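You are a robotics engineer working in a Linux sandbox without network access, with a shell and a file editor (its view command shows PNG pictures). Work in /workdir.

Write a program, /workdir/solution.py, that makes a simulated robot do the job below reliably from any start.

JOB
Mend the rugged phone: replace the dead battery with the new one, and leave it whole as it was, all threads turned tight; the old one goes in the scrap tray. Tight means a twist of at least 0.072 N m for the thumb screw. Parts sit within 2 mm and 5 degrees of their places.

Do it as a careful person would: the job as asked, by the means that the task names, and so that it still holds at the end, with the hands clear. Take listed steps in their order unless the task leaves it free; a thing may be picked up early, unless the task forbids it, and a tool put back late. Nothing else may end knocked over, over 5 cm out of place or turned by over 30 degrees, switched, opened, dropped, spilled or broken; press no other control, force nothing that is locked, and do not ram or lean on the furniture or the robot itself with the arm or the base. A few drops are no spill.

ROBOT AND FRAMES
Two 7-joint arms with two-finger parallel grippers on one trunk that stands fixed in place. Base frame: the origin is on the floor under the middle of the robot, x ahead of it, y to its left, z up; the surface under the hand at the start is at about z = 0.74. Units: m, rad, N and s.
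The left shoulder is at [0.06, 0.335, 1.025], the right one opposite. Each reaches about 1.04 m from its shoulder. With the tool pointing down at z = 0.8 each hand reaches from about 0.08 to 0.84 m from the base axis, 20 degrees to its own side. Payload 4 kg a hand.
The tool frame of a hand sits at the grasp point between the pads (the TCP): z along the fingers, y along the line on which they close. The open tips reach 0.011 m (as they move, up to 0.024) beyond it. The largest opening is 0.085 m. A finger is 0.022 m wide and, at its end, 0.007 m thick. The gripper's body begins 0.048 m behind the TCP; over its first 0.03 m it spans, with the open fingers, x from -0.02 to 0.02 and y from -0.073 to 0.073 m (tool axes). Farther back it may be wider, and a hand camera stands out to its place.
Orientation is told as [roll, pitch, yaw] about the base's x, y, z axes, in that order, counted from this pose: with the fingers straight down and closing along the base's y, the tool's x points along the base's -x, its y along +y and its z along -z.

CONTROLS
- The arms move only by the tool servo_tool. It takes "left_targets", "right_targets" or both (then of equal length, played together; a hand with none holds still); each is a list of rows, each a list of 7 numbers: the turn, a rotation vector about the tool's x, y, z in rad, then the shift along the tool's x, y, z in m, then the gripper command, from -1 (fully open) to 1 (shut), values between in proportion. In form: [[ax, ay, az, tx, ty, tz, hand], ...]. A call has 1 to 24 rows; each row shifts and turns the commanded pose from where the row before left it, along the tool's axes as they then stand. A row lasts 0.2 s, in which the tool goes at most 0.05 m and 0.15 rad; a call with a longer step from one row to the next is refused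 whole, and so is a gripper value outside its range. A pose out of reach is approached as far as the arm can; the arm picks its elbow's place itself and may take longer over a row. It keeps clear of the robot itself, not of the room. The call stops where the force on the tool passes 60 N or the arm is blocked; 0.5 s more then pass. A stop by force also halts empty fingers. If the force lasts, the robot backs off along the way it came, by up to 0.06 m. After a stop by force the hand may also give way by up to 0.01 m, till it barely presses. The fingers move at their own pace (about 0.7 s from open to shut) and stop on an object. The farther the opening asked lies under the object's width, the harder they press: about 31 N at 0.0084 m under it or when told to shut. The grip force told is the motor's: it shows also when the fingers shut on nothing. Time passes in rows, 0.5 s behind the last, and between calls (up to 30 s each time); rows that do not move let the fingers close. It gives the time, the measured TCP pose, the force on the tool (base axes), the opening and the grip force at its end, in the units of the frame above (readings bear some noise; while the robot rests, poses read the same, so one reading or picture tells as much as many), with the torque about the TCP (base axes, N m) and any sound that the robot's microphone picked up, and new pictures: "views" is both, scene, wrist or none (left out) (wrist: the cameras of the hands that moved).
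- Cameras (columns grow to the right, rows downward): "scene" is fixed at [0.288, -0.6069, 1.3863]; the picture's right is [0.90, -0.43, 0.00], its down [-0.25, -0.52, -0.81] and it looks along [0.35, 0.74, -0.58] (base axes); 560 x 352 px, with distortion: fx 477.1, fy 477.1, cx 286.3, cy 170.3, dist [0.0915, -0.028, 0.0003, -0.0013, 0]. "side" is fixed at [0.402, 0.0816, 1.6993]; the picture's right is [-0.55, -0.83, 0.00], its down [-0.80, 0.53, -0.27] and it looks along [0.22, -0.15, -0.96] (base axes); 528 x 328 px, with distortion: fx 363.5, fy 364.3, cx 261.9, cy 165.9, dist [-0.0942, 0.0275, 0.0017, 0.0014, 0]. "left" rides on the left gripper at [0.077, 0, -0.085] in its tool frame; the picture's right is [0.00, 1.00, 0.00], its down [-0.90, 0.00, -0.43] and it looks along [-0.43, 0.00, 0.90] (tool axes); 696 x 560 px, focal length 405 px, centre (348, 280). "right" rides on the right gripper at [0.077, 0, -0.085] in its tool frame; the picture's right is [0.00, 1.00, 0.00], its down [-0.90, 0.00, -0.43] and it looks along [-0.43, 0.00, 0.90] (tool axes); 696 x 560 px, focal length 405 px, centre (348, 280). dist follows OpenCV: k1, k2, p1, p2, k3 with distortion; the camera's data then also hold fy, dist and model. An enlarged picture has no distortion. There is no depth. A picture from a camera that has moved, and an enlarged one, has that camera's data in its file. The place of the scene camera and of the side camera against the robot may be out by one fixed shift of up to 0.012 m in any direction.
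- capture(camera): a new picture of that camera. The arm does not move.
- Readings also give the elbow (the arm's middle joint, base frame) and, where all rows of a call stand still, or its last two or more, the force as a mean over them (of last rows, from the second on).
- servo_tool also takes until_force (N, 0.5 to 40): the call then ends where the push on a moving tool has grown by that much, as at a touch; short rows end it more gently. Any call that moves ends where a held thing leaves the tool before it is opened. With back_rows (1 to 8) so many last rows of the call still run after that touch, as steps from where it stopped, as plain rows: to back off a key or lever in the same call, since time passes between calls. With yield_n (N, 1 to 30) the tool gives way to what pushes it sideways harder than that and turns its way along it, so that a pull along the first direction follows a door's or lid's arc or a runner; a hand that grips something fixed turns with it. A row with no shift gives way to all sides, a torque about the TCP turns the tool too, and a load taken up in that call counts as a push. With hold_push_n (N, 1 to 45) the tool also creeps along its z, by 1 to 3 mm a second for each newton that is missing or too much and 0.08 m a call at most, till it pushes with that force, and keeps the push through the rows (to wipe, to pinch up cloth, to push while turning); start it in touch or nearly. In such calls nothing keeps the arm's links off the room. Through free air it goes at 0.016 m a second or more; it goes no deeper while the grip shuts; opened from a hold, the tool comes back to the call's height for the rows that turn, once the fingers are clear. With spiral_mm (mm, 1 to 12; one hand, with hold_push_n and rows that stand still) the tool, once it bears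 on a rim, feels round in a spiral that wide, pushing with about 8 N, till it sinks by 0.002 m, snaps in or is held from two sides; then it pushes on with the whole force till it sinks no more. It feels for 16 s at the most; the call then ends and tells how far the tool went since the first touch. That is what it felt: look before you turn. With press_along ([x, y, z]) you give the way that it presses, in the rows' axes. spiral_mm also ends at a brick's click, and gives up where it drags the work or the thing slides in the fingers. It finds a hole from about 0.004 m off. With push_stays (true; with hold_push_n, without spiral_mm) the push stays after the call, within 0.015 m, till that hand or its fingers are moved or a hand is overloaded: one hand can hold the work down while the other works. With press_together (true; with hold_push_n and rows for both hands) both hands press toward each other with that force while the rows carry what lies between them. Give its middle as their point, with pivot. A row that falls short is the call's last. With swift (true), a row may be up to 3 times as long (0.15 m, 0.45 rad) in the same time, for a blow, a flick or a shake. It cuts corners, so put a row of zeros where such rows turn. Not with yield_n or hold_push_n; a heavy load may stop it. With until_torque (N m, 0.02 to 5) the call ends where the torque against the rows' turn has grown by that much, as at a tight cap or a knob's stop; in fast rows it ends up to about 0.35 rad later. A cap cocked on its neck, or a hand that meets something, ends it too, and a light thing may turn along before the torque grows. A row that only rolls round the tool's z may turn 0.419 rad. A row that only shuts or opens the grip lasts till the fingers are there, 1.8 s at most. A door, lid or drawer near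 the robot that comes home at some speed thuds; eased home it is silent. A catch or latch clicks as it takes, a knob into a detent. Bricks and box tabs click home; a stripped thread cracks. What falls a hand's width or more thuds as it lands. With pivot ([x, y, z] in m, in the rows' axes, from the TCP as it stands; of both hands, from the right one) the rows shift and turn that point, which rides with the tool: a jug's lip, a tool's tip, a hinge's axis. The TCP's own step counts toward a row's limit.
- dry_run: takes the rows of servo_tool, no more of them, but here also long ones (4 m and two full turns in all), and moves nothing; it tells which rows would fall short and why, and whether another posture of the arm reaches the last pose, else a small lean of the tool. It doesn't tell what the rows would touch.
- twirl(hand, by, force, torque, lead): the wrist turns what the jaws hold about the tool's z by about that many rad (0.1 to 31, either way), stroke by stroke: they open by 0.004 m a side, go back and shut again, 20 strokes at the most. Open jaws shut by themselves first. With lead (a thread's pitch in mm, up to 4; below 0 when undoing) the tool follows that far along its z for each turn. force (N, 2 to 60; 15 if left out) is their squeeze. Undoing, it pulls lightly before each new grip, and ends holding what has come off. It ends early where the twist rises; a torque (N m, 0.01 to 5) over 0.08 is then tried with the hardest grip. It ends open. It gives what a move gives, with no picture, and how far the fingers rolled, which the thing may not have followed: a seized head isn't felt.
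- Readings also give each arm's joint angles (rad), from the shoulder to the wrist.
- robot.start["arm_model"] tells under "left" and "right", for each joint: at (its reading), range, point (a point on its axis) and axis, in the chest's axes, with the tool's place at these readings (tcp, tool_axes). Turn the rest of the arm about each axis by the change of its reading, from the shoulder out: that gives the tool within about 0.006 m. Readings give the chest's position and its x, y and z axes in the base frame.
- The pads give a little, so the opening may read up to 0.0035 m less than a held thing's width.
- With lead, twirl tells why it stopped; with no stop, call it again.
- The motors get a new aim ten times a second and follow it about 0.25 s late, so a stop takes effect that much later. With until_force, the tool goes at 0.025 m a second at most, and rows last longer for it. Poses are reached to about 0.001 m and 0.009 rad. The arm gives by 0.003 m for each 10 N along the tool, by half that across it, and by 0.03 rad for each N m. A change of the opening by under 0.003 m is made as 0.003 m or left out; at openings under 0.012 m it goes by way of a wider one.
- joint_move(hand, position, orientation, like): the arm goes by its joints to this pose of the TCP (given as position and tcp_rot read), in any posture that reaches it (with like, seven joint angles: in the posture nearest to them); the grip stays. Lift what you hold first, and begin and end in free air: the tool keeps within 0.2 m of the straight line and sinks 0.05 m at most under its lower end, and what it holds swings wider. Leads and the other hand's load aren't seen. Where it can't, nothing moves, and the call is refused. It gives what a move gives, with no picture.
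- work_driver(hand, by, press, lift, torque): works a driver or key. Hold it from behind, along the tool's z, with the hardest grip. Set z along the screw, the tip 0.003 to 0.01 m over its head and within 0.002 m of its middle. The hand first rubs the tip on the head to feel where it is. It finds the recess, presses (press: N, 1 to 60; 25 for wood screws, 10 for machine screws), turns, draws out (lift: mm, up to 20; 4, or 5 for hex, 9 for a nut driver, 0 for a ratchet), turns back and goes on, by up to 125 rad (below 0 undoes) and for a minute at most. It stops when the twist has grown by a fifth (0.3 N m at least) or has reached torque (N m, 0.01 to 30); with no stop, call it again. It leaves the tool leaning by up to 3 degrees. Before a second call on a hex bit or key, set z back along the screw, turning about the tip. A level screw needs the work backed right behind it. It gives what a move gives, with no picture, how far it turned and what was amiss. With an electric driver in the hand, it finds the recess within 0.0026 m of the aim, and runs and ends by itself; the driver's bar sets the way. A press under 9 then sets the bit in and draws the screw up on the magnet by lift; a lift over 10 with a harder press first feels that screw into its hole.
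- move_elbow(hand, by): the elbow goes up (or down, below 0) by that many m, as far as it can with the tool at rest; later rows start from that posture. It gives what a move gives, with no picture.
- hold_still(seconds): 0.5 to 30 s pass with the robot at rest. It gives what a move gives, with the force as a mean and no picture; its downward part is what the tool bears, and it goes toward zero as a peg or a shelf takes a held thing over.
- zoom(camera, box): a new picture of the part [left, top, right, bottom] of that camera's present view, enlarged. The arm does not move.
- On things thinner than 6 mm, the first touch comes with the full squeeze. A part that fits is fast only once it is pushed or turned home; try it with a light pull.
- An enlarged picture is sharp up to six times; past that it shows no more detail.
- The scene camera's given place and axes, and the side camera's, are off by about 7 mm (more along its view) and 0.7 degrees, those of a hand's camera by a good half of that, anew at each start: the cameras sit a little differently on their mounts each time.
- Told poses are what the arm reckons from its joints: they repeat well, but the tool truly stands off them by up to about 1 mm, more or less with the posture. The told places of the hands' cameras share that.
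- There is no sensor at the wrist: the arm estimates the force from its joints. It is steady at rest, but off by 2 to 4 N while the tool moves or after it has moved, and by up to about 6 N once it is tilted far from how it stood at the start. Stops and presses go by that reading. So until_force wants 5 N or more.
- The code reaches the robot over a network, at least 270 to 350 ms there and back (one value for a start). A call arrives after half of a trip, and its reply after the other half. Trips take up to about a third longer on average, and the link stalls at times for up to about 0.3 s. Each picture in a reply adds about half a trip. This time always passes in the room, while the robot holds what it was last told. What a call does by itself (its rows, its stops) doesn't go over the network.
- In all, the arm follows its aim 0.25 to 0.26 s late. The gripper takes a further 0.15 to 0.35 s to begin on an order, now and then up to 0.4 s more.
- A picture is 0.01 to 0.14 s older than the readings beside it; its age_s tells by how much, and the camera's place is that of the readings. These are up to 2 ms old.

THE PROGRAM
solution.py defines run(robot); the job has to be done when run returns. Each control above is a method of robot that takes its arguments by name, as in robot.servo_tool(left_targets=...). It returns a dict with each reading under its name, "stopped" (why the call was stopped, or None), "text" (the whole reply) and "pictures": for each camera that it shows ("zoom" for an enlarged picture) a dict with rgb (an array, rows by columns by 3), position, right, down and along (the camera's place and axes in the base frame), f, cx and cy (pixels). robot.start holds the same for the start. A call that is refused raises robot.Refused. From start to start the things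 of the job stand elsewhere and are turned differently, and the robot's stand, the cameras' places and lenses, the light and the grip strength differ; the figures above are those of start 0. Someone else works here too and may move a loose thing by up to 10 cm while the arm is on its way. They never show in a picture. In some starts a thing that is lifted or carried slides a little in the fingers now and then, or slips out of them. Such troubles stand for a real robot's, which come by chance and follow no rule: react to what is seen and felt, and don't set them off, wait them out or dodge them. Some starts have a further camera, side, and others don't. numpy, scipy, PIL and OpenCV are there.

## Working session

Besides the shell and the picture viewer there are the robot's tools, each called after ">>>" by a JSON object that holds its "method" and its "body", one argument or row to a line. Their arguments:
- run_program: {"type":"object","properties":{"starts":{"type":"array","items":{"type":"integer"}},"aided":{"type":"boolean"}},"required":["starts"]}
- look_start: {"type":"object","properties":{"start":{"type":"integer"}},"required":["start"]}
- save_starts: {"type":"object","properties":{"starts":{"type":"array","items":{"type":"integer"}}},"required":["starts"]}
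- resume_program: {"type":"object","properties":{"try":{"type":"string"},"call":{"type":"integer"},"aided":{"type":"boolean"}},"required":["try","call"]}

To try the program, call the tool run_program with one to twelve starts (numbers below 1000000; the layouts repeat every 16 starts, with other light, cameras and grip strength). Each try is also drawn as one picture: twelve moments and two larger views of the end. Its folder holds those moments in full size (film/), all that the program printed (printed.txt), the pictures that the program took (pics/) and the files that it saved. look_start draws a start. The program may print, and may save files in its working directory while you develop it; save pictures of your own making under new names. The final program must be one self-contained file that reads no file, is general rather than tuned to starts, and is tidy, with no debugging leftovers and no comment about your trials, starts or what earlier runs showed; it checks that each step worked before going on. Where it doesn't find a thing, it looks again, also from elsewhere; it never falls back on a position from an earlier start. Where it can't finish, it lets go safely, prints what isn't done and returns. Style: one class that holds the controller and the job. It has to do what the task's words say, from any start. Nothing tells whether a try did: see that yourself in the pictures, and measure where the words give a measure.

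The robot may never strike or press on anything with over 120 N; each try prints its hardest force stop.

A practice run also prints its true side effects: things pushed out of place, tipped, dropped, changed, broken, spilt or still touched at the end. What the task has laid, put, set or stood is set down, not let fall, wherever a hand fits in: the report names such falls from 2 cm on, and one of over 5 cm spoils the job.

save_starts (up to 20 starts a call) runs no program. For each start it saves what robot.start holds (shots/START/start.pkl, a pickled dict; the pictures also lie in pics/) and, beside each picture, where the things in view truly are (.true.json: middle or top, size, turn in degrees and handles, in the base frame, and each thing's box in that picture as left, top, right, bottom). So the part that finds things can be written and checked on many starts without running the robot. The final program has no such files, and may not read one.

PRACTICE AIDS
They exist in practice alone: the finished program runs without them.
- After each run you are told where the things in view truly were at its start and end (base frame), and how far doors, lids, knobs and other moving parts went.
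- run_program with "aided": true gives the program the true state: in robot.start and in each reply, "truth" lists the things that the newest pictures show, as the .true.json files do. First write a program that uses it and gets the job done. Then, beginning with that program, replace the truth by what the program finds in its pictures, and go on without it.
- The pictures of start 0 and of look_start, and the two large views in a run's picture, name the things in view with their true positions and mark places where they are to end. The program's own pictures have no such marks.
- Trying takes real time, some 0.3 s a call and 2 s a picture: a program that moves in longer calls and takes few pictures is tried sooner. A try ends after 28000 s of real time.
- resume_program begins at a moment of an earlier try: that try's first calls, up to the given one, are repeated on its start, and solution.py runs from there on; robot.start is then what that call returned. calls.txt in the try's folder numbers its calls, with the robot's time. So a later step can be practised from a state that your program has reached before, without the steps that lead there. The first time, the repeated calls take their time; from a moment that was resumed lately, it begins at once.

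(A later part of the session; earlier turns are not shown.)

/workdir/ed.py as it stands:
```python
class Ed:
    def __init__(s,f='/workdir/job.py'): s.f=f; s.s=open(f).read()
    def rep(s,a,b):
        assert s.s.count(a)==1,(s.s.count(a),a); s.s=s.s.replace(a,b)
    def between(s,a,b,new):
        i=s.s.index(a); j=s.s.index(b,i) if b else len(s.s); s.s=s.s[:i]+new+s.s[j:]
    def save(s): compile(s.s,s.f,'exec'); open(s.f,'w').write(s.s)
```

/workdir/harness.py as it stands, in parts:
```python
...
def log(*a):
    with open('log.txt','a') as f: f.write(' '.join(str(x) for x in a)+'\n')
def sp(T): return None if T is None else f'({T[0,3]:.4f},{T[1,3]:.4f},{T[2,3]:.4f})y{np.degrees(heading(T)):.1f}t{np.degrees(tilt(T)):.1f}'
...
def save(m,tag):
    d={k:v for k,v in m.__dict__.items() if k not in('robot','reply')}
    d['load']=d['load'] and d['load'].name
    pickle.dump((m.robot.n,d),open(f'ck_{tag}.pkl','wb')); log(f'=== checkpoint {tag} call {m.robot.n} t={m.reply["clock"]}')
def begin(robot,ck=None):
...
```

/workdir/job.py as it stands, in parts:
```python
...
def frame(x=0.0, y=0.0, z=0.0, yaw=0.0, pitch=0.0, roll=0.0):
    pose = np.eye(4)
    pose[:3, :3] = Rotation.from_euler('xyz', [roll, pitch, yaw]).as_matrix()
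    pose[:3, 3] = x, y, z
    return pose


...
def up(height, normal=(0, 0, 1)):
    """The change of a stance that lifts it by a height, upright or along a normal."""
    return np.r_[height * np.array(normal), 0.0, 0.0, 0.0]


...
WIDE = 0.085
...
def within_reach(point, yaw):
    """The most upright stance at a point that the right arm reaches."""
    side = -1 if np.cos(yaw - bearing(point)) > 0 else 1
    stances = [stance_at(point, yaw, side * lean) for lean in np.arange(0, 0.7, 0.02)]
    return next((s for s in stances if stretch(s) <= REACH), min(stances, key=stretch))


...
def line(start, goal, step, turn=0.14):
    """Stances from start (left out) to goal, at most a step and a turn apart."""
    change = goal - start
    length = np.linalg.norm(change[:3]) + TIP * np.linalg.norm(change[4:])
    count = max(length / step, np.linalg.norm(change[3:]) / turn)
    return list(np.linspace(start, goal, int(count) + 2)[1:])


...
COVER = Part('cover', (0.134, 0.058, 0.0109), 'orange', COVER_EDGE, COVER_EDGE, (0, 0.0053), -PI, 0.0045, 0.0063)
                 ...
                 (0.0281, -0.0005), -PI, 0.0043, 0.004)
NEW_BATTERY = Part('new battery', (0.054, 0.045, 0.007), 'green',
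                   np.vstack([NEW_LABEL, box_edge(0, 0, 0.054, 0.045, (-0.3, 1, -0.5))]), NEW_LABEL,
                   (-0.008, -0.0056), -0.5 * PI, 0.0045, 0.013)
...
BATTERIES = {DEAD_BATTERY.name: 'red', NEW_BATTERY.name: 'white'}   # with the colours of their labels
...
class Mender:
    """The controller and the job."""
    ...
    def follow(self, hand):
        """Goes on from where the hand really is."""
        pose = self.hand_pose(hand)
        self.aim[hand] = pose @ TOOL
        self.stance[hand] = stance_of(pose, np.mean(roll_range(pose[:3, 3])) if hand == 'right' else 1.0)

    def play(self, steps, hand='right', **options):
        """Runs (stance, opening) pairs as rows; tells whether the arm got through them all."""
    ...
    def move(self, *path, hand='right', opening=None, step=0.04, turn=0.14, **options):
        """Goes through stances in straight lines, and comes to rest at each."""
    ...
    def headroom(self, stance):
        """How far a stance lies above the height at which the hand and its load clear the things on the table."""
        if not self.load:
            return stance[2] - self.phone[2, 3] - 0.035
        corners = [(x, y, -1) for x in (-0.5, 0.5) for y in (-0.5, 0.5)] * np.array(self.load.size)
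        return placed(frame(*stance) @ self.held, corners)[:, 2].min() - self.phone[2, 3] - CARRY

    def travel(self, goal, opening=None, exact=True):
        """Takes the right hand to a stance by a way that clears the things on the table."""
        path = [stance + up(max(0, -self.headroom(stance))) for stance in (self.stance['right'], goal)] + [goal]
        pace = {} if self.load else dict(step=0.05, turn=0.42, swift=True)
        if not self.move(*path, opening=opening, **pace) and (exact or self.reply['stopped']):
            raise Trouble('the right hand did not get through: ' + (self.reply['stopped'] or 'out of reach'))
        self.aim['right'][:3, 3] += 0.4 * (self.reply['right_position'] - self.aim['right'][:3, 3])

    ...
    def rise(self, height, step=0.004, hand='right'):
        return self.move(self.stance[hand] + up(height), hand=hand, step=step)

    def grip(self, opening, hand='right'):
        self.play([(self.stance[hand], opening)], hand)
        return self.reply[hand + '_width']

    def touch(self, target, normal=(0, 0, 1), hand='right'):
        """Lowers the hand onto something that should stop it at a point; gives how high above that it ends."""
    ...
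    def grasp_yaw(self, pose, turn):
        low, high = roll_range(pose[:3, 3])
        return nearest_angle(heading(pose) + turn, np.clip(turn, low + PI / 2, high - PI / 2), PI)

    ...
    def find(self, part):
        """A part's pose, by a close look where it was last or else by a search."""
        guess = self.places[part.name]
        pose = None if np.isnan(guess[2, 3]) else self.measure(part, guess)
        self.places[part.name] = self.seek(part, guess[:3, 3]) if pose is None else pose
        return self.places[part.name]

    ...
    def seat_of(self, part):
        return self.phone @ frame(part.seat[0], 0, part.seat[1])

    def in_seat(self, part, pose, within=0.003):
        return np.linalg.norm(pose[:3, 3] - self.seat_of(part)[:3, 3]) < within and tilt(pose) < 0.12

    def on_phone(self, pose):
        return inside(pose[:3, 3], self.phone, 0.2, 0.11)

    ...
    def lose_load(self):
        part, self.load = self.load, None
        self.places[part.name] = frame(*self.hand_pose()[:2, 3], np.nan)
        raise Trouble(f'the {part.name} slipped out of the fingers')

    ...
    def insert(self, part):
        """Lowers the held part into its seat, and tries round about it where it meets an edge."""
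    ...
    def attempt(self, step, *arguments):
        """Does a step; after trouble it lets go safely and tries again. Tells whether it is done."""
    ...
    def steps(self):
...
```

```bash
cd /workdir && for s in 194 196 203 206 207; do echo == $s; grep -v "match(\|spot(" runs/069_start$s/log.txt | grep -B12 "has slid" | grep "load_offset() =\|\] r[0-9]" | cut -c7-140; done 2>&1 | head -60; echo == 201; grep -B9 -A22 "slipped" runs/069_start201/log.txt | grep -v "match(\|spot(\|>" | cut -c1-200 | head -24
```

```text
== 194
ad_offset() = 0.0006
[285] r6  t=707.1 p=[0.6762, -0.1249, 0.7815] e=[0.3 0.6 0.1] r=[-0.016, 0.127, 3.131] F=[0.6, 0.2, -3.4] Tz=-0.11 w=0.0151 g=22.4   
[286] r9  t=709.8 p=[0.6944, 0.0313, 0.808] e=[-1.   0.2  2.5] r=[-0.016, 0.127, 3.131] F=[1.2, 0.3, -1.6] Tz=0.04 w=0.0147 g=22.3   
[287] r4  t=711.6 p=[0.6968, 0.0315, 0.7966] e=[1.4 0.3 1.6] r=[-0.016, 0.127, 3.131] F=[1.0, 1.1, -2.9] Tz=-0.07 w=0.0147 g=22.4   
ad_offset() = -0.0008
== 196
ad_offset() = 0.0002
[251] r6  t=610.0 p=[0.6741, -0.3022, 0.7812] e=[ 0.3 -0.4  0.2] r=[0.0, 0.098, 3.14] F=[-0.8, 0.6, 0.2] Tz=-0.02 w=0.0149 g=30.9   
[252] r12  t=613.2 p=[0.7436, -0.0694, 0.8069] e=[-0.3  0.3  0.5] r=[0.0, 0.098, 3.14] F=[0.0, -1.2, -0.2] Tz=-0.01 w=0.0149 g=31.1   
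[253] r4  t=614.8 p=[0.7438, -0.0694, 0.7957] e=[-0.   0.3 -0.1] r=[0.0, 0.098, 3.14] F=[-0.4, -1.2, 0.1] Tz=0.04 w=0.0149 g=31.0   
ad_offset() = -0.0009
== 203
ad_offset() = 0.0002
[271] r6  t=684.4 p=[0.6964, -0.3002, 0.7769] e=[ 0.4  0.3 -0.2] r=[-0.011, -0.003, 1.57] F=[0.0, 1.5, -1.1] Tz=-0.23 w=0.012 g=26.6  
[272] r11  t=687.5 p=[0.7072, -0.0688, 0.803] e=[-0.3  0.3  1.2] r=[-0.011, -0.003, 1.57] F=[-0.1, 0.8, -0.5] Tz=-0.17 w=0.012 g=26.0 
[273] r3  t=688.9 p=[0.7078, -0.069, 0.7966] e=[0.4 0.1 0.5] r=[-0.011, -0.003, 1.57] F=[0.0, 1.0, 0.1] Tz=-0.04 w=0.012 g=26.1   
ad_offset() = -0.0013
== 206
ad_offset() = 0.0005
[226] r6  t=579.0 p=[0.5951, -0.251, 0.7806] e=[-0.2  0.4  0.3] r=[0.002, 0.002, 3.137] F=[0.1, -0.4, -1.5] Tz=0.04 w=0.0148 g=30.5   
[227] r11  t=582.0 p=[0.6472, -0.0202, 0.8048] e=[-0.3  0.4 -0.3] r=[0.002, 0.002, 3.137] F=[0.6, -1.2, 0.0] Tz=-0.02 w=0.0148 g=31.3 
[228] r4  t=583.7 p=[0.6475, -0.0204, 0.7949] e=[0.1 0.2 0.3] r=[0.002, 0.002, 3.137] F=[0.4, -0.8, 1.4] Tz=0.15 w=0.0148 g=31.4   
ad_offset() = -0.0013
ad_offset() = 0.0002
[246] r6  t=615.9 p=[0.5963, -0.252, 0.7804] e=[0.  0.1 0.1] r=[-0.003, -0.002, 3.133] F=[1.2, -0.9, -1.9] Tz=-0.08 w=0.0148 g=31.8   
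[247] r11  t=619.0 p=[0.647, -0.02, 0.8054] e=[0.  0.4 0.2] r=[-0.003, -0.002, 3.133] F=[-0.1, -0.9, -0.4] Tz=0.03 w=0.0148 g=31.6   
[248] r4  t=620.6 p=[0.6471, -0.0204, 0.7944] e=[ 0.1  0.1 -0.3] r=[-0.002, -0.002, 3.133] F=[0.3, -1.3, 0.9] Tz=0.08 w=0.0148 g=32.0 
ad_offset() = -0.0022
ad_offset() = 0.0008
[288] r6  t=691.0 p=[0.6382, -0.2771, 0.7771] e=[ 0.1 -0.1 -0.3] r=[0.0, 0.0, 1.562] F=[0.1, -1.2, -1.0] Tz=0.02 w=0.012 g=32.7   
[289] r12  t=694.2 p=[0.606, -0.0209, 0.8029] e=[-0.8 -0.1 -0.1] r=[0.0, 0.0, 1.571] F=[0.1, -0.6, -0.8] Tz=0.06 w=0.012 g=32.6   
[290] r3  t=695.6 p=[0.6064, -0.0212, 0.7975] e=[-0.4 -0.3  0.2] r=[0.0, 0.0, 1.569] F=[-0.6, -0.6, 0.8] Tz=0.14 w=0.012 g=32.7   
ad_offset() = -0.0018
== 207
ad_offset() = -0.0002
[291] r6  t=705.6 p=[0.7329, -0.2037, 0.7771] e=[0.7 0.4 0.3] r=[-0.004, -0.007, 1.578] F=[1.3, 0.0, -1.8] Tz=-0.01 w=0.012 g=31.6   
[292] r12  t=708.9 p=[0.6557, 0.0304, 0.8028] e=[-0.8 -0.3  0.8] r=[-0.004, -0.005, 1.578] F=[1.5, -1.4, -0.2] Tz=-0.06 w=0.012 g=30.9
[293] r3  t=710.5 p=[0.6563, 0.0303, 0.7966] e=[-0.2 -0.3  0.3] r=[-0.004, -0.005, 1.578] F=[1.7, -1.4, 0.5] Tz=-0.1 w=0.012 g=31.1   
ad_offset() = -0.0006
== 201
      [155] capture
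    load_offset() = 0.0005
      [156] r6  t=422.8 p=[0.6474, 0.0294, 0.797] e=[ 0.4 -0.1 -0. ] r=[0.009, 0.01, -3.138] F=[-0.8, -2.6, 2.2] Tz=-0.07 w=0.0148 g=29.2   ['heard: pop']
    take(connector, (0.6470,0.0295,0.7689)y0.3t0.0, -3.1416, 0) = True
      [157] r11  t=424.3 p=[0.6412, 0.0014, 0.8064] e=[ 47.3 203.4   0.5] r=[0.009, 0.012, -3.138] F=[-1.9, -1.4, -0.3] Tz=-0.16 w=0.0052 g=0.1  row 3 (right hand): the held thing left the tool; the c
!!! Trouble: the connector slipped out of the fingers.
      [158] r1  t=425.7 p=[0.6409, 0.0017, 0.8062] e=[-0.3  0.3 -0.2] r=[0.009, 0.012, -3.138] F=[-2.4, -3.6, 0.9] Tz=-0.08 w=0.0132 g=0.1   
      [159] r5  t=427.5 p=[0.6408, 0.0013, 0.8184] e=[-0.4 -0.1 -0. ] r=[0.009, 0.012, -3.138] F=[-1.8, -1.5, 1.0] Tz=-0.12 w=0.0132 g=0.2   
      [160] r8  t=429.9 p=[0.5991, -0.1402, 0.8437] e=[-0.1  0.2  0.3] r=[-0.002, -0.001, -3.138] F=[-2.9, -2.4, 3.2] Tz=-0.24 w=0.0132 g=0.2   
      [161] l6  t=431.9 p=[0.5628, 0.0725, 0.8596] e=[  0.2  -0.1 -21.8] r=[-0.004, 1.049, 2.246] F=[1.6, -0.6, -0.3] Tz=-0.45 w=0.0 g=27.5 elb=[0.3531, 0.2967, 1.3251] j7=-0.108  
      [162] l0 {'hand': 'left', 'position': [0.38, 0.28, 1.054], 'orientation': [0.0, 0.0, 2.1], 'like': [0.2, 0.1, 0, 1.8, 0, 1.3, 0.8]} t=439.3 p=[0.3803, 0.2801, 1.0544] e=[-182.3  207.5  173. ] r=
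      [163] r7  t=441.6 p=[0.6425, 0.03, 0.834] e=[0.6 0.4 0.1] r=[-0.002, 0.0, 3.141] F=[-1.6, -1.9, 2.4] Tz=-0.09 w=0.0848 g=0.0   
      [164] capture
    measure(connector, (0.6473,0.0296,0.7689)y-0.0t0.0) = (0.6464,0.0300,0.7689)y0.8t0.0
    seek(connector, [0.6415 0.0012    nan]) = (0.6464,0.0300,0.7689)y0.8t0.0
    find(connector) = (0.6464,0.0300,0.7689)y0.8t0.0
      [165] r11  t=445.9 p=[0.5908, -0.1739, 0.9187] e=[ 0.4 -0.3 -0.2] r=[-0.002, 0.003, -0.138] F=[-2.2, -0.7, 2.0] Tz=0.01 w=0.0848 g=0.1   
      [166] capture
    free_spots(view, [ 0.637  -0.18    0.7439], 0.1700, 0.7439, [0.0720, 0.0700], blu) = [[ 0.593  -0.202   0.7439], [ 0.687  -0.206   0.7439], [ 0.637  -0.328   0.7439]] cpu0.2
```

```bash
cd /workdir && python3 - <<'E'
from ed import Ed
e=Ed()
e.rep("if not self.move(on_rim + up(0.008), hand='left') or abs(self.touch(on_rim[:3], hand='left')) > 0.003:",
      "if not self.move(on_rim + up(0.012), hand='left') or abs(self.touch(on_rim[:3], hand='left')) > 0.007:")
e.rep('''        down = -self.aim['left'][2, :3]
        self.play([(self.stance['left'], 0.0)] * 5, 'left', hold_push_n=30, press_along=down.tolist(), push_stays=True)
''','''        self.bear_down([self.stance['left']] * 5, 30, 'left', push_stays=True)
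''')
e.rep('''    # ------------------------------------------------------------------------ looking
''','''    def bear_down(self, stances, force, hand='right', **options):
        """Goes through stances while the shut fingertips press straight down."""
        down = -self.aim[hand][2, :3]
        self.play([(stance, 0.0) for stance in stances], hand, hold_push_n=force, press_along=down.tolist(), **options)

    # ------------------------------------------------------------------------ looking
''')
e.rep('''    def shift(self, part):
''','''    def drag(self, part):
        """Draws a part along under the fingertips: on the phone toward its seat, else toward a free place."""
        pose = self.find(part)
        way = ((self.seat_of(part)[:3, 3] if self.on_phone(pose) else self.spots[0]) - pose[:3, 3])[:2]
        way *= min(1 + 0.002 / np.linalg.norm(way), 0.03 / np.linalg.norm(way))
        stance = within_reach(pose[:3, 3], self.grasp_yaw(pose, part.turn))
        self.travel(stance + up(0.012), 0.0)
        self.touch(stance[:3])
        here = self.stance['right']
        self.bear_down([here] * 3 + line(here, here + np.r_[way, 0, 0, 0, 0], 0.002), 8)
        self.follow('right')
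        self.rise(0.012)

    def shift(self, part):
''')
e.rep('''for aside in (0, 0.008, -0.008) for turn in turns):
            raise''','''for aside in (0, 0.008, -0.008) for turn in turns):
            self.drag(part)
            raise''')
e.save()
E
grep "=== checkpoint 7" runs/069_start204/log.txt
cat > solution.py <<'E'
import sys; sys.path.insert(0,'/workdir')
import harness
from harness import *
def run(robot):
    m=begin(robot,'/workdir/runs/069_start204/ck_7.pkl')
    m.robot.n=188; m.opening['right']=0.053
    m.places[NEW_BATTERY.name]=frame(0.6114,-0.0199,np.nan)
    print(sp(m.find(NEW_BATTERY)))
    for i in range(2):
        m.drag(NEW_BATTERY)
        p=m.find(NEW_BATTERY); print(sp(p), [(t['centre'],t['yaw'],t['tilt']) for t in m.robot.tr if 'new batt' in t['name'] or 'phone' in t['name']])
        if m.in_seat(NEW_BATTERY,p): break
E
```

```text
=== checkpoint 7 call 170 t=454.0
```

>>> {"method": "resume_program", "body": {
  "try": "069_start204",
  "call": 188,
  "aided": true
}}

```text
start 204: the program ran to its end; ended at 531 s after 18 calls; force stops 0; side effects: none; picture: runs/070_start204/film.png
truly, at the start (base frame, m): new battery middle [0.638, -0.173, 0.747], turned -113.0 degrees; back cover middle [0.619, -0.02, 0.769], turned -90.0 degrees; thumb screw middle [0.56, -0.02, 0.775], turned -90.0 degrees; thumb screw middle [0.678, -0.02, 0.775], turned -90.0 degrees; fix scrap top [0.618, 0.17, 0.744], turned -90.0 degrees; scrap tray middle [0.618, 0.17, 0.755], turned -90.0 degrees; rugged phone middle [0.628, -0.02, 0.762], turned -90.0 degrees; leaflet middle [0.863, -0.026, 0.873], turned -86.0 degrees
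truly, at the end (base frame, m): new battery middle [0.611, -0.019, 0.76], turned -90.0 degrees; back cover middle [0.444, -0.189, 0.745], turned -90.0 degrees; battery connector middle [0.606, -0.251, 0.748], turned -90.0 degrees; battery bracket middle [0.654, -0.304, 0.747], turned -90.0 degrees; thumb screw middle [0.385, -0.188, 0.751], turned 30.0 degrees; thumb screw middle [0.503, -0.188, 0.751], turned 30.0 degrees; dead battery middle [0.624, 0.172, 0.747], turned -138.0 degrees; fix scrap top [0.618, 0.17, 0.744], turned -90.0 degrees; rugged phone middle [0.628, -0.02, 0.762], turned -90.0 degrees; scrap tray middle [0.618, 0.17, 0.755], turned -90.0 degrees; leaflet middle [0.863, -0.026, 0.873], turned -86.0 degrees
DIVERGED 0.17266340517869228
(0.6026,-0.0197,0.7670)y0.3t6.3
(0.6055,-0.0194,0.7668)y-0.0t5.8 [([0.605, -0.019, 0.763], -90.0, 5), ([0.628, -0.02, 0.762], -90.0, 0)]
(0.6109,-0.0194,0.7644)y0.1t0.0 [([0.611, -0.019, 0.76], -90.0, 0), ([0.628, -0.02, 0.762], -90.0, 0)]
```

```bash
cd /workdir && grep "\] r[0-9]" runs/070_start204/log.txt | sed -e 's/the commanded pose[^[]*//' | cut -c7-300
```

```text
[189] r6  t=490.2 p=[0.6119, -0.0259, 0.8294] e=[ 0.6 -0.4  0.4] r=[-0.002, 0.0, -1.574] F=[1.1, -1.0, -2.1] Tz=-0.15 w=0.0852 g=0.1   
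[191] r4  t=494.4 p=[0.6026, -0.0254, 0.8323] e=[-0.1 -0.2  0.2] r=[0.0, 0.0, -1.565] F=[0.6, -0.3, -1.1] Tz=-0.21 w=0.0852 g=0.1   
[193] r4  t=497.8 p=[0.6023, -0.0195, 0.8036] e=[-0.3  0.1  0.4] r=[0.002, -0.003, -1.567] F=[0.2, -1.4, -0.6] Tz=-0.07 w=0.0 g=30.4   
[194] r12 {'until_force': 6} t=500.7 p=[0.603, -0.0195, 0.791] e=[0.3 0.  8.8] r=[0.002, -0.003, -1.567] F=[-0.2, -1.4, 0.8] Tz=-0.08 w=0.0 g=31.4  row 11 (right hand): FORCE; 
[195] r9 {'hold_push_n': 8} t=503.3 p=[0.6129, -0.0184, 0.7895] e=[-0.5  1.8 -1.5] r=[0.0, 0.0, -1.565] F=[-4.0, -1.4, 7.8] Tz=0.06 w=0.0 g=31.3   
[196] r5  t=505.2 p=[0.6137, -0.0204, 0.7963] e=[ 0.8 -2.  -5.2] r=[0.0, 0.0, -1.565] F=[0.9, -1.4, -2.0] Tz=-0.09 w=0.0 g=30.9   
[197] r6  t=507.2 p=[0.6035, -0.0273, 0.8271] e=[ 0.8 -2.3 -5.1] r=[0.003, 0.0, -1.567] F=[0.6, -0.6, -1.8] Tz=-0.14 w=0.0848 g=0.1   
[199] r4  t=510.1 p=[0.6057, -0.0254, 0.8286] e=[ 0.3 -0.6 -3.2] r=[0.003, 0.0, -1.567] F=[0.7, -0.5, -1.8] Tz=0.0 w=0.0848 g=0.1   
[201] r4  t=521.8 p=[0.6063, -0.0196, 0.801] e=[ 0.8 -0.4 -1.5] r=[0.002, -0.003, -1.572] F=[0.5, 0.6, 0.3] Tz=-0.1 w=0.0 g=32.9   
[202] r12 {'until_force': 6} t=524.7 p=[0.6054, -0.0193, 0.7905] e=[-0.  -0.1  9. ] r=[0.002, -0.003, -1.572] F=[0.4, -0.2, 0.5] Tz=-0.03 w=0.0 g=33.2  row 10 (right hand): FORCE; 
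[203] r7 {'hold_push_n': 8} t=526.9 p=[0.6129, -0.019, 0.7901] e=[-0.4  1.4 -0.4] r=[0.002, 0.0, -1.571] F=[-2.8, -0.2, 8.3] Tz=0.05 w=0.0 g=33.3   
[204] r5  t=528.7 p=[0.6136, -0.0212, 0.7966] e=[ 0.7 -2.2 -5.5] r=[0.002, -0.002, -1.572] F=[0.0, 0.8, -2.1] Tz=-0.06 w=0.0 g=33.2   
[205] r6  t=530.8 p=[0.6061, -0.0266, 0.8253] e=[ 0.6 -2.  -6.2] r=[-0.004, 0.002, -1.573] F=[0.3, 0.0, -1.7] Tz=-0.04 w=0.0848 g=0.1   
```

```bash
cd /workdir && python3 - <<'E'
from ed import Ed
e=Ed()
e.between("        way *= min(1 + 0.002","    def shift(self, part):",'''        way *= min(2 * np.linalg.norm(way), 0.03) / np.linalg.norm(way)      # the tips slide a little on it
        stance = within_reach(pose[:3, 3], self.grasp_yaw(pose, part.turn))
        self.travel(stance + up(0.012), 0.0)
        self.touch(stance[:3])
        here = self.stance['right']
        self.bear_down([here] * 6 + line(here, here + np.r_[way, 0, 0, 0, 0], 0.002), 10)
        self.rise(0.018)
        self.follow('right')

''')
e.save()
E
```

```text
(no output)
```

>>> {"method": "resume_program", "body": {
  "try": "069_start204",
  "call": 188,
  "aided": true
}}

```text
start 204: the program ran to its end; ended at 543 s after 18 calls; force stops 0; side effects: none; picture: runs/071_start204/film.png
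truly, at the start (base frame, m): new battery middle [0.638, -0.173, 0.747], turned -113.0 degrees; back cover middle [0.619, -0.02, 0.769], turned -90.0 degrees; thumb screw middle [0.56, -0.02, 0.775], turned -90.0 degrees; thumb screw middle [0.678, -0.02, 0.775], turned -90.0 degrees; fix scrap top [0.618, 0.17, 0.744], turned -90.0 degrees; scrap tray middle [0.618, 0.17, 0.755], turned -90.0 degrees; rugged phone middle [0.628, -0.02, 0.762], turned -90.0 degrees; leaflet middle [0.863, -0.026, 0.873], turned -86.0 degrees
truly, at the end (base frame, m): new battery middle [0.608, -0.02, 0.763], turned -89.0 degrees; back cover middle [0.444, -0.189, 0.745], turned -90.0 degrees; battery connector middle [0.606, -0.251, 0.748], turned -90.0 degrees; battery bracket middle [0.654, -0.304, 0.747], turned -90.0 degrees; thumb screw middle [0.385, -0.188, 0.751], turned 30.0 degrees; thumb screw middle [0.503, -0.188, 0.751], turned 30.0 degrees; dead battery middle [0.624, 0.172, 0.747], turned -138.0 degrees; fix scrap top [0.618, 0.17, 0.744], turned -90.0 degrees; rugged phone middle [0.628, -0.02, 0.762], turned -90.0 degrees; scrap tray middle [0.618, 0.17, 0.755], turned -90.0 degrees; leaflet middle [0.863, -0.026, 0.873], turned -86.0 degrees
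DIVERGED 0.17266340517869228
(0.6026,-0.0197,0.7670)y0.3t6.4
(0.6070,-0.0193,0.7668)y-0.1t5.8 [([0.607, -0.019, 0.763], -90.0, 5), ([0.628, -0.02, 0.762], -90.0, 0)]
(0.6090,-0.0203,0.7663)y0.6t5.4 [([0.608, -0.02, 0.763], -89.0, 5), ([0.628, -0.02, 0.762], -90.0, 0)]
```

```bash
cd /workdir && grep "\] r[0-9]" runs/071_start204/log.txt | sed -e 's/the commanded pose[^[]*//' | cut -c7-200
```

```text
[189] r6  t=490.1 p=[0.612, -0.0256, 0.8291] e=[ 0.7 -0.1  0.1] r=[-0.002, 0.0, -1.574] F=[0.7, -0.6, -1.5] Tz=-0.18 w=0.0852 g=0.1   
[191] r4  t=494.5 p=[0.6031, -0.0254, 0.8325] e=[ 0.5 -0.3  0.5] r=[-0.001, 0.0, -1.565] F=[0.5, -0.1, -1.6] Tz=-0.2 w=0.0852 g=0.1   
[193] r4  t=497.9 p=[0.6022, -0.0202, 0.8037] e=[-0.4 -0.5  0.6] r=[0.002, -0.005, -1.567] F=[0.4, -0.9, -0.4] Tz=-0.09 w=0.0 g=30.5   
[194] r12 {'until_force': 6} t=500.8 p=[0.6023, -0.0196, 0.791] e=[-0.2  0.1  8.9] r=[0.0, -0.005, -1.567] F=[0.1, -0.7, 1.1] Tz=-0.01 w=0.0 g=31.5  row 10 (right hand): FORCE; 
[195] r15 {'hold_push_n': 10} t=504.6 p=[0.6195, -0.0182, 0.789] e=[-0.6  2.3 -2. ] r=[0.0, 0.0, -1.567] F=[-2.7, -1.8, 8.1] Tz=0.05 w=0.0 g=31.4   
[196] r6  t=506.6 p=[0.6206, -0.0204, 0.8013] e=[ 0.5  0.1 -7.7] r=[0.0, 0.0, -1.567] F=[2.5, -1.3, -2.0] Tz=0.0 w=0.0 g=31.0   
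[197] r6  t=508.6 p=[0.6019, -0.0254, 0.8319] e=[-0.7 -0.3 -0.2] r=[0.001, -0.002, -1.56] F=[1.3, 0.2, 0.6] Tz=-0.19 w=0.0848 g=0.1   
[199] r4  t=520.4 p=[0.6068, -0.0245, 0.8313] e=[-0.1  0.2 -0.4] r=[0.002, -0.002, -1.569] F=[0.7, 0.3, 1.1] Tz=-0.01 w=0.0848 g=0.1   
[201] r4  t=531.9 p=[0.6073, -0.0194, 0.8022] e=[ 0.1 -0.3 -0.5] r=[0.0, 0.002, -1.571] F=[-0.1, -0.9, 0.0] Tz=-0.04 w=0.0 g=33.4   
[202] r12 {'until_force': 6} t=534.9 p=[0.6076, -0.0185, 0.7904] e=[0.4 0.5 8.7] r=[0.0, 0.002, -1.571] F=[1.3, -0.9, 1.3] Tz=-0.12 w=0.0 g=33.0  row 11 (right hand): FORCE; 
[203] r11 {'hold_push_n': 10} t=538.0 p=[0.6139, -0.0186, 0.7898] e=[-1.5  2.6 -0.6] r=[0.0, 0.005, -1.567] F=[-3.1, 0.3, 8.0] Tz=-0.22 w=0.0 g=33.4   
[204] r6  t=540.0 p=[0.6155, -0.0215, 0.8017] e=[ 0.1 -0.3 -6.7] r=[-0.003, -0.002, -1.569] F=[0.5, -1.1, -0.2] Tz=-0.24 w=0.0 g=33.4   
[205] r6  t=542.0 p=[0.6063, -0.0242, 0.831] e=[-0.9  0.3 -0.6] r=[0.003, 0.0, -1.574] F=[0.0, -1.0, -1.7] Tz=0.05 w=0.0848 g=0.1   
```

```bash
cd /workdir && python3 - <<'E'
from ed import Ed
e=Ed()
e.between("    def drag(self, part):","    def shift(self, part):",'''    def drag(self, part):
        """Wipes across a part to draw it along: on the phone toward its seat, else toward a free place."""
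        pose = self.find(part)
        way = ((self.seat_of(part)[:3, 3] if self.on_phone(pose) else self.spots[0]) - pose[:3, 3]) * [1, 1, 0]
        way *= min(part.size[:2]) / 3 / (np.linalg.norm(way) + 1e-9)
        stance = within_reach(pose[:3, 3] - way, self.grasp_yaw(pose, part.turn))
        self.travel(stance + up(0.012), 0.0)
        self.touch(stance[:3])
        here = self.stance['right']
        self.bear_down([here] * 4 + line(here, here + np.r_[2 * way, 0, 0, 0], 0.002), 8)
        self.rise(0.018)
        self.follow('right')

''')
e.save()
E
```

```text
(no output)
```

>>> {"method": "resume_program", "body": {
  "try": "069_start204",
  "call": 188,
  "aided": true
}}

```text
start 204: the program ran to its end; ended at 511 s after 11 calls; force stops 0; side effects: none; picture: runs/072_start204/film.png
truly, at the start (base frame, m): new battery middle [0.638, -0.173, 0.747], turned -113.0 degrees; back cover middle [0.619, -0.02, 0.769], turned -90.0 degrees; thumb screw middle [0.56, -0.02, 0.775], turned -90.0 degrees; thumb screw middle [0.678, -0.02, 0.775], turned -90.0 degrees; fix scrap top [0.618, 0.17, 0.744], turned -90.0 degrees; scrap tray middle [0.618, 0.17, 0.755], turned -90.0 degrees; rugged phone middle [0.628, -0.02, 0.762], turned -90.0 degrees; leaflet middle [0.863, -0.026, 0.873], turned -86.0 degrees
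truly, at the end (base frame, m): new battery middle [0.612, -0.019, 0.76], turned -90.0 degrees; back cover middle [0.444, -0.189, 0.745], turned -90.0 degrees; battery connector middle [0.606, -0.251, 0.748], turned -90.0 degrees; battery bracket middle [0.654, -0.304, 0.747], turned -90.0 degrees; thumb screw middle [0.385, -0.188, 0.751], turned 30.0 degrees; thumb screw middle [0.503, -0.188, 0.751], turned 30.0 degrees; dead battery middle [0.624, 0.172, 0.747], turned -138.0 degrees; fix scrap top [0.618, 0.17, 0.744], turned -90.0 degrees; rugged phone middle [0.628, -0.02, 0.762], turned -90.0 degrees; scrap tray middle [0.618, 0.17, 0.755], turned -90.0 degrees; leaflet middle [0.863, -0.026, 0.873], turned -86.0 degrees
DIVERGED 0.17266340517869228
(0.6026,-0.0197,0.7670)y0.3t6.4
(0.6121,-0.0194,0.7642)y-0.0t0.2 [([0.612, -0.019, 0.76], -90.0, 0), ([0.628, -0.02, 0.762], -90.0, 0)]
```

```bash
cd /workdir && grep "\] r[0-9]" runs/072_start204/log.txt | sed -e 's/the commanded pose[^[]*//' | cut -c7-200
```

```text
[189] r6  t=490.1 p=[0.612, -0.0256, 0.8291] e=[ 0.7 -0.1  0.1] r=[-0.002, 0.0, -1.574] F=[0.7, -0.6, -1.5] Tz=-0.18 w=0.0852 g=0.1   
[191] r4  t=494.6 p=[0.6027, -0.0252, 0.8325] e=[ 0.1 -0.1  0.5] r=[-0.001, 0.0, -1.565] F=[0.8, 0.2, -1.7] Tz=-0.12 w=0.0852 g=0.1   
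[193] r4  t=497.6 p=[0.5877, -0.0192, 0.8035] e=[-0.  -0.4  0.3] r=[0.002, -0.002, -1.567] F=[0.7, -1.3, -0.5] Tz=-0.1 w=0.0 g=33.8   
[194] r12 {'until_force': 6} t=500.3 p=[0.5876, -0.0187, 0.7925] e=[-0.1  0.2 10.4] r=[0.002, -0.002, -1.567] F=[-0.2, -1.1, 1.3] Tz=-0.02 w=0.0 g=34.8  row 10 (right hand): FORCE; 
[195] r6 {'until_force': 6} t=502.0 p=[0.5879, -0.0187, 0.7925] e=[ 0.2  0.1 10.3] r=[0.002, -0.002, -1.569] F=[0.3, -0.8, 0.8] Tz=0.0 w=0.0 g=34.4  row 4 (right hand): FORCE; 
[196] r19 {'hold_push_n': 8} t=506.6 p=[0.6155, -0.0185, 0.7878] e=[-2.1  1.9 -4.7] r=[-0.002, 0.002, -1.567] F=[-3.4, -0.8, 6.4] Tz=-0.03 w=0.0 g=33.0   
[197] r6  t=508.6 p=[0.6184, -0.0205, 0.8011] e=[ 0.8 -0.1 -9.4] r=[0.0, 0.002, -1.567] F=[1.1, -0.1, -0.6] Tz=-0.24 w=0.0 g=34.1   
[198] r6  t=510.6 p=[0.6018, -0.0249, 0.8315] e=[-0.8  0.1 -0.7] r=[0.002, -0.004, -1.562] F=[1.3, -0.1, -0.2] Tz=-0.06 w=0.0852 g=0.0   
```

```bash
cd /workdir && cat > chaos.py <<'E'
import harness, builtins, os
from harness import *
def full(robot,odds,ck=None,first=0,last=11,most=2):
    rng=np.random.default_rng(int(abs(robot.start['right_position'][0]*1e4+robot.start['left_position'][1]*1e7+robot.start['right_position'][2]*1e5))+int(os.environ.get('SEED',0)))
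    count={}
    plain=Mender.carry_over
    def carry_over(m,stance):
        part=m.load; key=(part.name,m.stepno)
        if count.get(key,0)<most and rng.random()<odds.get(part.name,0):
            count[key]=count.get(key,0)+1
            f=float(np.clip(rng.uniform(-0.25,1.25),0,1))
            here=m.stance['right']; s=here+f*(stance-here)
            R=frame(yaw=s[3])[:3,:3]
            s[:3]+=R@[rng.normal(0,0.003),rng.uniform(-0.014,0.014),0]
            s[3:]+=[rng.normal(0,0.04),rng.normal(0,0.04),rng.normal(0,0.08)]
            s=s+up(-m.headroom(s))
            m.travel(s)
            m.load=None; m.grip(min(WIDE,m.reply['right_width']+0.012)); m.load=part
            m.robot.capture(camera='right')
            t=[(x['centre'],x['yaw'],x['tilt']) for x in m.robot.tr or [] if part.name.split()[-1] in x['name'].split()[-1] and (part.name not in BATTERIES or part.name==x['name']) or (part is COVER and 'screw' in x['name'])]
            t=[(list((np.array(c)-m.phone[:3,3]).round(3).tolist()),y,tl) for c,y,tl in t]
            log('DROP',m.robot.n,part.name,f'f={f:.2f}',t)
            m.lose_load()
        plain(m,stance)
    Mender.carry_over=carry_over
    m=begin(robot,ck)
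    job.print=lambda *a:log('!!!',*a)
    for i,st in enumerate(m.steps()):
        if i<first or i>last: continue
        m.stepno=i
        log('#### STEP',i,st[0],m.reply['clock'])
        if not m.attempt(*st[1:]): print('FAILED',st[0]); break
        save(m,str(i))
    else: print('ALL DONE')
    m.attempt(m.clear_hands)
E
cat > solution.py <<'E'
import sys; sys.path.insert(0,'/workdir')
import chaos
def run(robot): chaos.full(robot,{'cover':0.7,'dead battery':0.7,'new battery':0.8,'bracket':0.15,'connector':0.15})
E
```

```text
(no output)
```

>>> {"method": "run_program", "body": {
  "starts": [195,1,5,6,7,8,9,10,0,2,4,13],
  "aided": true
}}

```text
start 195: the program ran to its end; ended at 1505 s after 685 calls; force stops 0; side effects: none; picture: runs/073_start195/film.png
truly, at the start (base frame, m): new battery middle [0.663, -0.331, 0.747], turned -57.0 degrees; back cover middle [0.619, -0.12, 0.769], turned -90.0 degrees; thumb screw middle [0.56, -0.12, 0.775], turned -90.0 degrees; thumb screw middle [0.678, -0.12, 0.775], turned -90.0 degrees; fix scrap top [0.618, 0.07, 0.744], turned -90.0 degrees; scrap tray middle [0.618, 0.07, 0.755], turned -90.0 degrees; rugged phone middle [0.628, -0.12, 0.762], turned -90.0 degrees
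truly, at the end (base frame, m): new battery middle [0.612, -0.12, 0.76], turned -90.0 degrees; back cover middle [0.541, -0.192, 0.753], turned -90.0 degrees; battery connector middle [0.648, -0.12, 0.765], turned -90.0 degrees; battery bracket middle [0.608, -0.12, 0.767], turned -90.0 degrees; thumb screw middle [0.483, -0.194, 0.757], turned 21.0 degrees; thumb screw middle [0.557, -0.23, 0.752], turned 180.0 degrees; dead battery middle [0.624, 0.07, 0.747], turned -90.0 degrees; fix scrap top [0.618, 0.07, 0.744], turned -90.0 degrees; rugged phone middle [0.629, -0.12, 0.762], turned -90.0 degrees; scrap tray middle [0.618, 0.07, 0.755], turned -90.0 degrees
FAILED put in the cover

start 1: the program ran to its end; ended at 970 s after 412 calls; force stops 0; side effects: none; picture: runs/073_start1/film.png
truly, at the start (base frame, m): new battery middle [0.627, -0.194, 0.747], turned -125.0 degrees; back cover middle [0.619, -0.02, 0.769], turned -90.0 degrees; thumb screw middle [0.56, -0.02, 0.775], turned -90.0 degrees; thumb screw middle [0.678, -0.02, 0.775], turned -90.0 degrees; fix scrap top [0.618, 0.17, 0.744], turned -90.0 degrees; scrap tray middle [0.618, 0.17, 0.755], turned -90.0 degrees; rugged phone middle [0.628, -0.02, 0.762], turned -90.0 degrees; leaflet middle [0.846, -0.051, 0.873], turned -84.0 degrees
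truly, at the end (base frame, m): new battery middle [0.611, -0.021, 0.76], turned -90.0 degrees; back cover middle [0.619, -0.021, 0.769], turned -90.0 degrees; thumb screw middle [0.56, -0.021, 0.778], turned 16.0 degrees; thumb screw middle [0.678, -0.021, 0.778], turned 16.0 degrees; dead battery middle [0.622, 0.171, 0.747], turned -138.0 degrees; fix scrap top [0.618, 0.17, 0.744], turned -90.0 degrees; rugged phone middle [0.628, -0.021, 0.762], turned -90.0 degrees; scrap tray middle [0.618, 0.17, 0.755], turned -90.0 degrees
ALL DONE

start 5: the program ran to its end; ended at 947 s after 424 calls; force stops 0; side effects: none; picture: runs/073_start5/film.png
truly, at the start (base frame, m): new battery middle [0.652, -0.176, 0.747], turned -78.0 degrees; back cover middle [0.619, -0.02, 0.769], turned -90.0 degrees; thumb screw middle [0.56, -0.02, 0.775], turned -90.0 degrees; thumb screw middle [0.678, -0.02, 0.775], turned -90.0 degrees; fix scrap top [0.618, 0.17, 0.744], turned -90.0 degrees; scrap tray middle [0.618, 0.17, 0.755], turned -90.0 degrees; rugged phone middle [0.628, -0.02, 0.762], turned -90.0 degrees
truly, at the end (base frame, m): new battery middle [0.61, -0.02, 0.76], turned -90.0 degrees; back cover middle [0.618, -0.02, 0.769], turned -90.0 degrees; thumb screw middle [0.559, -0.02, 0.778], turned 14.0 degrees; thumb screw middle [0.677, -0.02, 0.778], turned 27.0 degrees; dead battery middle [0.624, 0.173, 0.747], turned -138.0 degrees; fix scrap top [0.618, 0.17, 0.744], turned -90.0 degrees; rugged phone middle [0.627, -0.02, 0.762], turned -90.0 degrees; scrap tray middle [0.618, 0.17, 0.755], turned -90.0 degrees
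ALL DONE

start 6: the program ran to its end; ended at 1292 s after 574 calls; force stops 0; side effects: none; picture: runs/073_start6/film.png
truly, at the start (base frame, m): new battery middle [0.654, -0.189, 0.747], turned -86.0 degrees; back cover middle [0.619, -0.02, 0.769], turned -90.0 degrees; thumb screw middle [0.56, -0.02, 0.775], turned -90.0 degrees; thumb screw middle [0.678, -0.02, 0.775], turned -90.0 degrees; fix scrap top [0.618, 0.17, 0.744], turned -90.0 degrees; rugged phone middle [0.628, -0.02, 0.762], turned -90.0 degrees; scrap tray middle [0.618, 0.17, 0.755], turned -90.0 degrees; leaflet middle [0.862, -0.032, 0.873], turned -94.0 degrees
truly, at the end (base frame, m): new battery middle [0.611, -0.02, 0.76], turned -90.0 degrees; back cover middle [0.545, -0.092, 0.753], turned -90.0 degrees; battery connector middle [0.647, -0.02, 0.765], turned -90.0 degrees; battery bracket middle [0.607, -0.02, 0.767], turned -90.0 degrees; thumb screw middle [0.487, -0.094, 0.758], turned 24.0 degrees; thumb screw middle [0.606, -0.129, 0.753], turned -15.0 degrees; dead battery middle [0.626, 0.172, 0.747], turned -138.0 degrees; fix scrap top [0.618, 0.17, 0.744], turned -90.0 degrees; rugged phone middle [0.628, -0.02, 0.762], turned -90.0 degrees; scrap tray middle [0.618, 0.17, 0.755], turned -90.0 degrees
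FAILED put in the cover

start 7: the program ran to its end; ended at 971 s after 445 calls; force stops 0; side effects: none; picture: runs/073_start7/film.png
truly, at the start (base frame, m): new battery middle [0.595, -0.185, 0.753], turned -121.0 degrees; back cover middle [0.619, -0.02, 0.769], turned -90.0 degrees; thumb screw middle [0.56, -0.02, 0.775], turned -90.0 degrees; thumb screw middle [0.678, -0.02, 0.775], turned -90.0 degrees; fix scrap top [0.618, 0.17, 0.744], turned -90.0 degrees; scrap tray middle [0.618, 0.17, 0.755], turned -90.0 degrees; rugged phone middle [0.628, -0.02, 0.762], turned -90.0 degrees
truly, at the end (base frame, m): new battery middle [0.611, -0.02, 0.76], turned -89.0 degrees; back cover middle [0.619, -0.02, 0.769], turned -90.0 degrees; thumb screw middle [0.56, -0.021, 0.778], turned 28.0 degrees; thumb screw middle [0.678, -0.02, 0.778], turned 29.0 degrees; dead battery middle [0.624, 0.173, 0.747], turned -138.0 degrees; fix scrap top [0.618, 0.17, 0.744], turned -90.0 degrees; rugged phone middle [0.628, -0.02, 0.762], turned -90.0 degrees; scrap tray middle [0.618, 0.17, 0.755], turned -90.0 degrees
ALL DONE

start 8: the program ran to its end; ended at 789 s after 350 calls; force stops 0; side effects: none; picture: runs/073_start8/film.png
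truly, at the start (base frame, m): new battery middle [0.589, -0.229, 0.753], turned -102.0 degrees; back cover middle [0.619, -0.07, 0.769], turned -90.0 degrees; thumb screw middle [0.56, -0.07, 0.775], turned -90.0 degrees; thumb screw middle [0.678, -0.07, 0.775], turned -90.0 degrees; fix scrap top [0.618, 0.12, 0.744], turned -90.0 degrees; rugged phone middle [0.628, -0.07, 0.762], turned -90.0 degrees; scrap tray middle [0.618, 0.12, 0.755], turned -90.0 degrees
truly, at the end (base frame, m): new battery middle [0.612, -0.07, 0.76], turned -90.0 degrees; back cover middle [0.62, -0.07, 0.769], turned -90.0 degrees; thumb screw middle [0.56, -0.07, 0.778], turned 20.0 degrees; thumb screw middle [0.678, -0.069, 0.778], turned 29.0 degrees; dead battery middle [0.623, 0.085, 0.747], turned -91.0 degrees; fix scrap top [0.618, 0.12, 0.744], turned -90.0 degrees; rugged phone middle [0.628, -0.07, 0.762], turned -90.0 degrees; scrap tray middle [0.618, 0.12, 0.755], turned -90.0 degrees
ALL DONE

start 9: the program ran to its end; ended at 1436 s after 691 calls; force stops 0; side effects: none; picture: runs/073_start9/film.png
truly, at the start (base frame, m): new battery middle [0.627, -0.174, 0.747], turned -84.0 degrees; back cover middle [0.619, 0.03, 0.769], turned -90.0 degrees; thumb screw middle [0.56, 0.03, 0.775], turned -90.0 degrees; thumb screw middle [0.678, 0.03, 0.775], turned -90.0 degrees; fix scrap top [0.618, 0.22, 0.744], turned -90.0 degrees; scrap tray middle [0.618, 0.22, 0.755], turned -90.0 degrees; rugged phone middle [0.628, 0.03, 0.762], turned -90.0 degrees
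truly, at the end (base frame, m): new battery middle [0.611, 0.03, 0.76], turned -90.0 degrees; back cover middle [0.481, -0.115, 0.748], turned -89.0 degrees; battery connector middle [0.648, 0.033, 0.768], turned 90.0 degrees; battery bracket middle [0.636, -0.239, 0.747], turned -90.0 degrees; thumb screw middle [0.422, -0.117, 0.751], turned 13.0 degrees; thumb screw middle [0.539, -0.115, 0.756], turned 9.0 degrees; dead battery middle [0.611, 0.227, 0.747], turned -142.0 degrees; fix scrap top [0.618, 0.22, 0.744], turned -90.0 degrees; rugged phone middle [0.628, 0.031, 0.762], turned -90.0 degrees; scrap tray middle [0.618, 0.22, 0.755], turned -90.0 degrees
FAILED put in the connector

start 10: the program ran to its end; ended at 1322 s after 585 calls; force stops 0; side effects: none; picture: runs/073_start10/film.png
truly, at the start (base frame, m): new battery middle [0.635, -0.201, 0.747], turned -87.0 degrees; back cover middle [0.619, -0.02, 0.769], turned -90.0 degrees; thumb screw middle [0.56, -0.02, 0.775], turned -90.0 degrees; thumb screw middle [0.678, -0.02, 0.775], turned -90.0 degrees; fix scrap top [0.618, 0.17, 0.744], turned -90.0 degrees; scrap tray middle [0.618, 0.17, 0.755], turned -90.0 degrees; rugged phone middle [0.628, -0.02, 0.762], turned -90.0 degrees
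truly, at the end (base frame, m): new battery middle [0.611, -0.02, 0.76], turned -90.0 degrees; back cover middle [0.556, -0.092, 0.753], turned -90.0 degrees; battery connector middle [0.647, -0.021, 0.765], turned -90.0 degrees; battery bracket middle [0.607, -0.02, 0.767], turned -90.0 degrees; thumb screw middle [0.497, -0.095, 0.758], turned 25.0 degrees; thumb screw middle [0.633, -0.202, 0.752], turned 109.0 degrees; dead battery middle [0.624, 0.169, 0.747], turned -137.0 degrees; fix scrap top [0.618, 0.17, 0.744], turned -90.0 degrees; rugged phone middle [0.628, -0.02, 0.762], turned -90.0 degrees; scrap tray middle [0.618, 0.17, 0.755], turned -90.0 degrees
FAILED put in the cover

start 0: the program ran to its end; ended at 1124 s after 515 calls; force stops 0; side effects: none; picture: runs/073_start0/film.png
truly, at the start (base frame, m): new battery middle [0.683, -0.166, 0.747], turned -86.0 degrees; back cover middle [0.669, -0.02, 0.769], turned -90.0 degrees; thumb screw middle [0.61, -0.02, 0.775], turned -90.0 degrees; thumb screw middle [0.728, -0.02, 0.775], turned -90.0 degrees; fix scrap top [0.516, -0.033, 0.744], turned -90.0 degrees; scrap tray middle [0.516, -0.033, 0.755], turned -90.0 degrees; rugged phone middle [0.678, -0.02, 0.762], turned -90.0 degrees
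truly, at the end (base frame, m): new battery middle [0.662, -0.02, 0.76], turned -90.0 degrees; back cover middle [0.67, -0.019, 0.769], turned -90.0 degrees; thumb screw middle [0.61, -0.02, 0.778], turned -148.0 degrees; thumb screw middle [0.728, -0.02, 0.778], turned -157.0 degrees; dead battery middle [0.532, -0.034, 0.747], turned -85.0 degrees; fix scrap top [0.516, -0.033, 0.744], turned -90.0 degrees; scrap tray middle [0.516, -0.033, 0.755], turned -90.0 degrees; rugged phone middle [0.678, -0.02, 0.762], turned -90.0 degrees
ALL DONE

start 2: the program ran to its end; ended at 1179 s after 538 calls; force stops 0; side effects: none; picture: runs/073_start2/film.png
truly, at the start (base frame, m): new battery middle [0.735, -0.181, 0.747], turned -58.0 degrees; back cover middle [0.669, 0.03, 0.769], turned -90.0 degrees; thumb screw middle [0.61, 0.03, 0.775], turned -90.0 degrees; thumb screw middle [0.728, 0.03, 0.775], turned -90.0 degrees; fix scrap top [0.668, 0.22, 0.744], turned -90.0 degrees; scrap tray middle [0.668, 0.22, 0.755], turned -90.0 degrees; rugged phone middle [0.678, 0.03, 0.762], turned -90.0 degrees
truly, at the end (base frame, m): new battery middle [0.661, 0.03, 0.76], turned -90.0 degrees; back cover middle [0.669, 0.03, 0.769], turned -90.0 degrees; thumb screw middle [0.61, 0.029, 0.778], turned 14.0 degrees; thumb screw middle [0.728, 0.03, 0.778], turned 32.0 degrees; dead battery middle [0.679, 0.225, 0.747], turned -138.0 degrees; fix scrap top [0.668, 0.221, 0.744], turned -90.0 degrees; rugged phone middle [0.678, 0.03, 0.762], turned -90.0 degrees; scrap tray middle [0.668, 0.221, 0.755], turned -90.0 degrees
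ALL DONE

start 4: the program ran to its end; ended at 884 s after 389 calls; force stops 0; side effects: none; picture: runs/073_start4/film.png
truly, at the start (base frame, m): new battery middle [0.747, -0.286, 0.747], turned -65.0 degrees; back cover middle [0.719, -0.07, 0.769], turned -90.0 degrees; thumb screw middle [0.66, -0.07, 0.775], turned -90.0 degrees; thumb screw middle [0.778, -0.07, 0.775], turned -90.0 degrees; fix scrap top [0.718, 0.12, 0.744], turned -90.0 degrees; rugged phone middle [0.728, -0.07, 0.762], turned -90.0 degrees; scrap tray middle [0.718, 0.12, 0.755], turned -90.0 degrees
truly, at the end (base frame, m): new battery middle [0.711, -0.07, 0.76], turned -90.0 degrees; back cover middle [0.72, -0.069, 0.769], turned -90.0 degrees; thumb screw middle [0.66, -0.07, 0.778], turned 29.0 degrees; thumb screw middle [0.778, -0.069, 0.778], turned 46.0 degrees; dead battery middle [0.725, 0.123, 0.747], turned -146.0 degrees; fix scrap top [0.718, 0.12, 0.744], turned -90.0 degrees; rugged phone middle [0.728, -0.07, 0.762], turned -90.0 degrees
ALL DONE

start 13: the program ran to its end; ended at 956 s after 423 calls; force stops 0; side effects: none; picture: runs/073_start13/film.png
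truly, at the start (base frame, m): new battery middle [0.677, -0.19, 0.747], turned -76.0 degrees; back cover middle [0.669, -0.02, 0.769], turned -90.0 degrees; thumb screw middle [0.61, -0.02, 0.775], turned -90.0 degrees; thumb screw middle [0.728, -0.02, 0.775], turned -90.0 degrees; fix scrap top [0.668, 0.17, 0.744], turned -90.0 degrees; rugged phone middle [0.678, -0.02, 0.762], turned -90.0 degrees; scrap tray middle [0.668, 0.17, 0.755], turned -90.0 degrees; leaflet middle [0.901, -0.064, 0.873], turned -82.0 degrees
truly, at the end (base frame, m): new battery middle [0.661, -0.02, 0.76], turned -89.0 degrees; back cover middle [0.669, -0.02, 0.769], turned -90.0 degrees; thumb screw middle [0.61, -0.02, 0.778], turned 22.0 degrees; thumb screw middle [0.728, -0.02, 0.778], turned 19.0 degrees; dead battery middle [0.662, 0.156, 0.747], turned -129.0 degrees; fix scrap top [0.668, 0.17, 0.744], turned -90.0 degrees; rugged phone middle [0.678, -0.02, 0.762], turned -90.0 degrees; scrap tray middle [0.668, 0.17, 0.755], turned -90.0 degrees
ALL DONE
```

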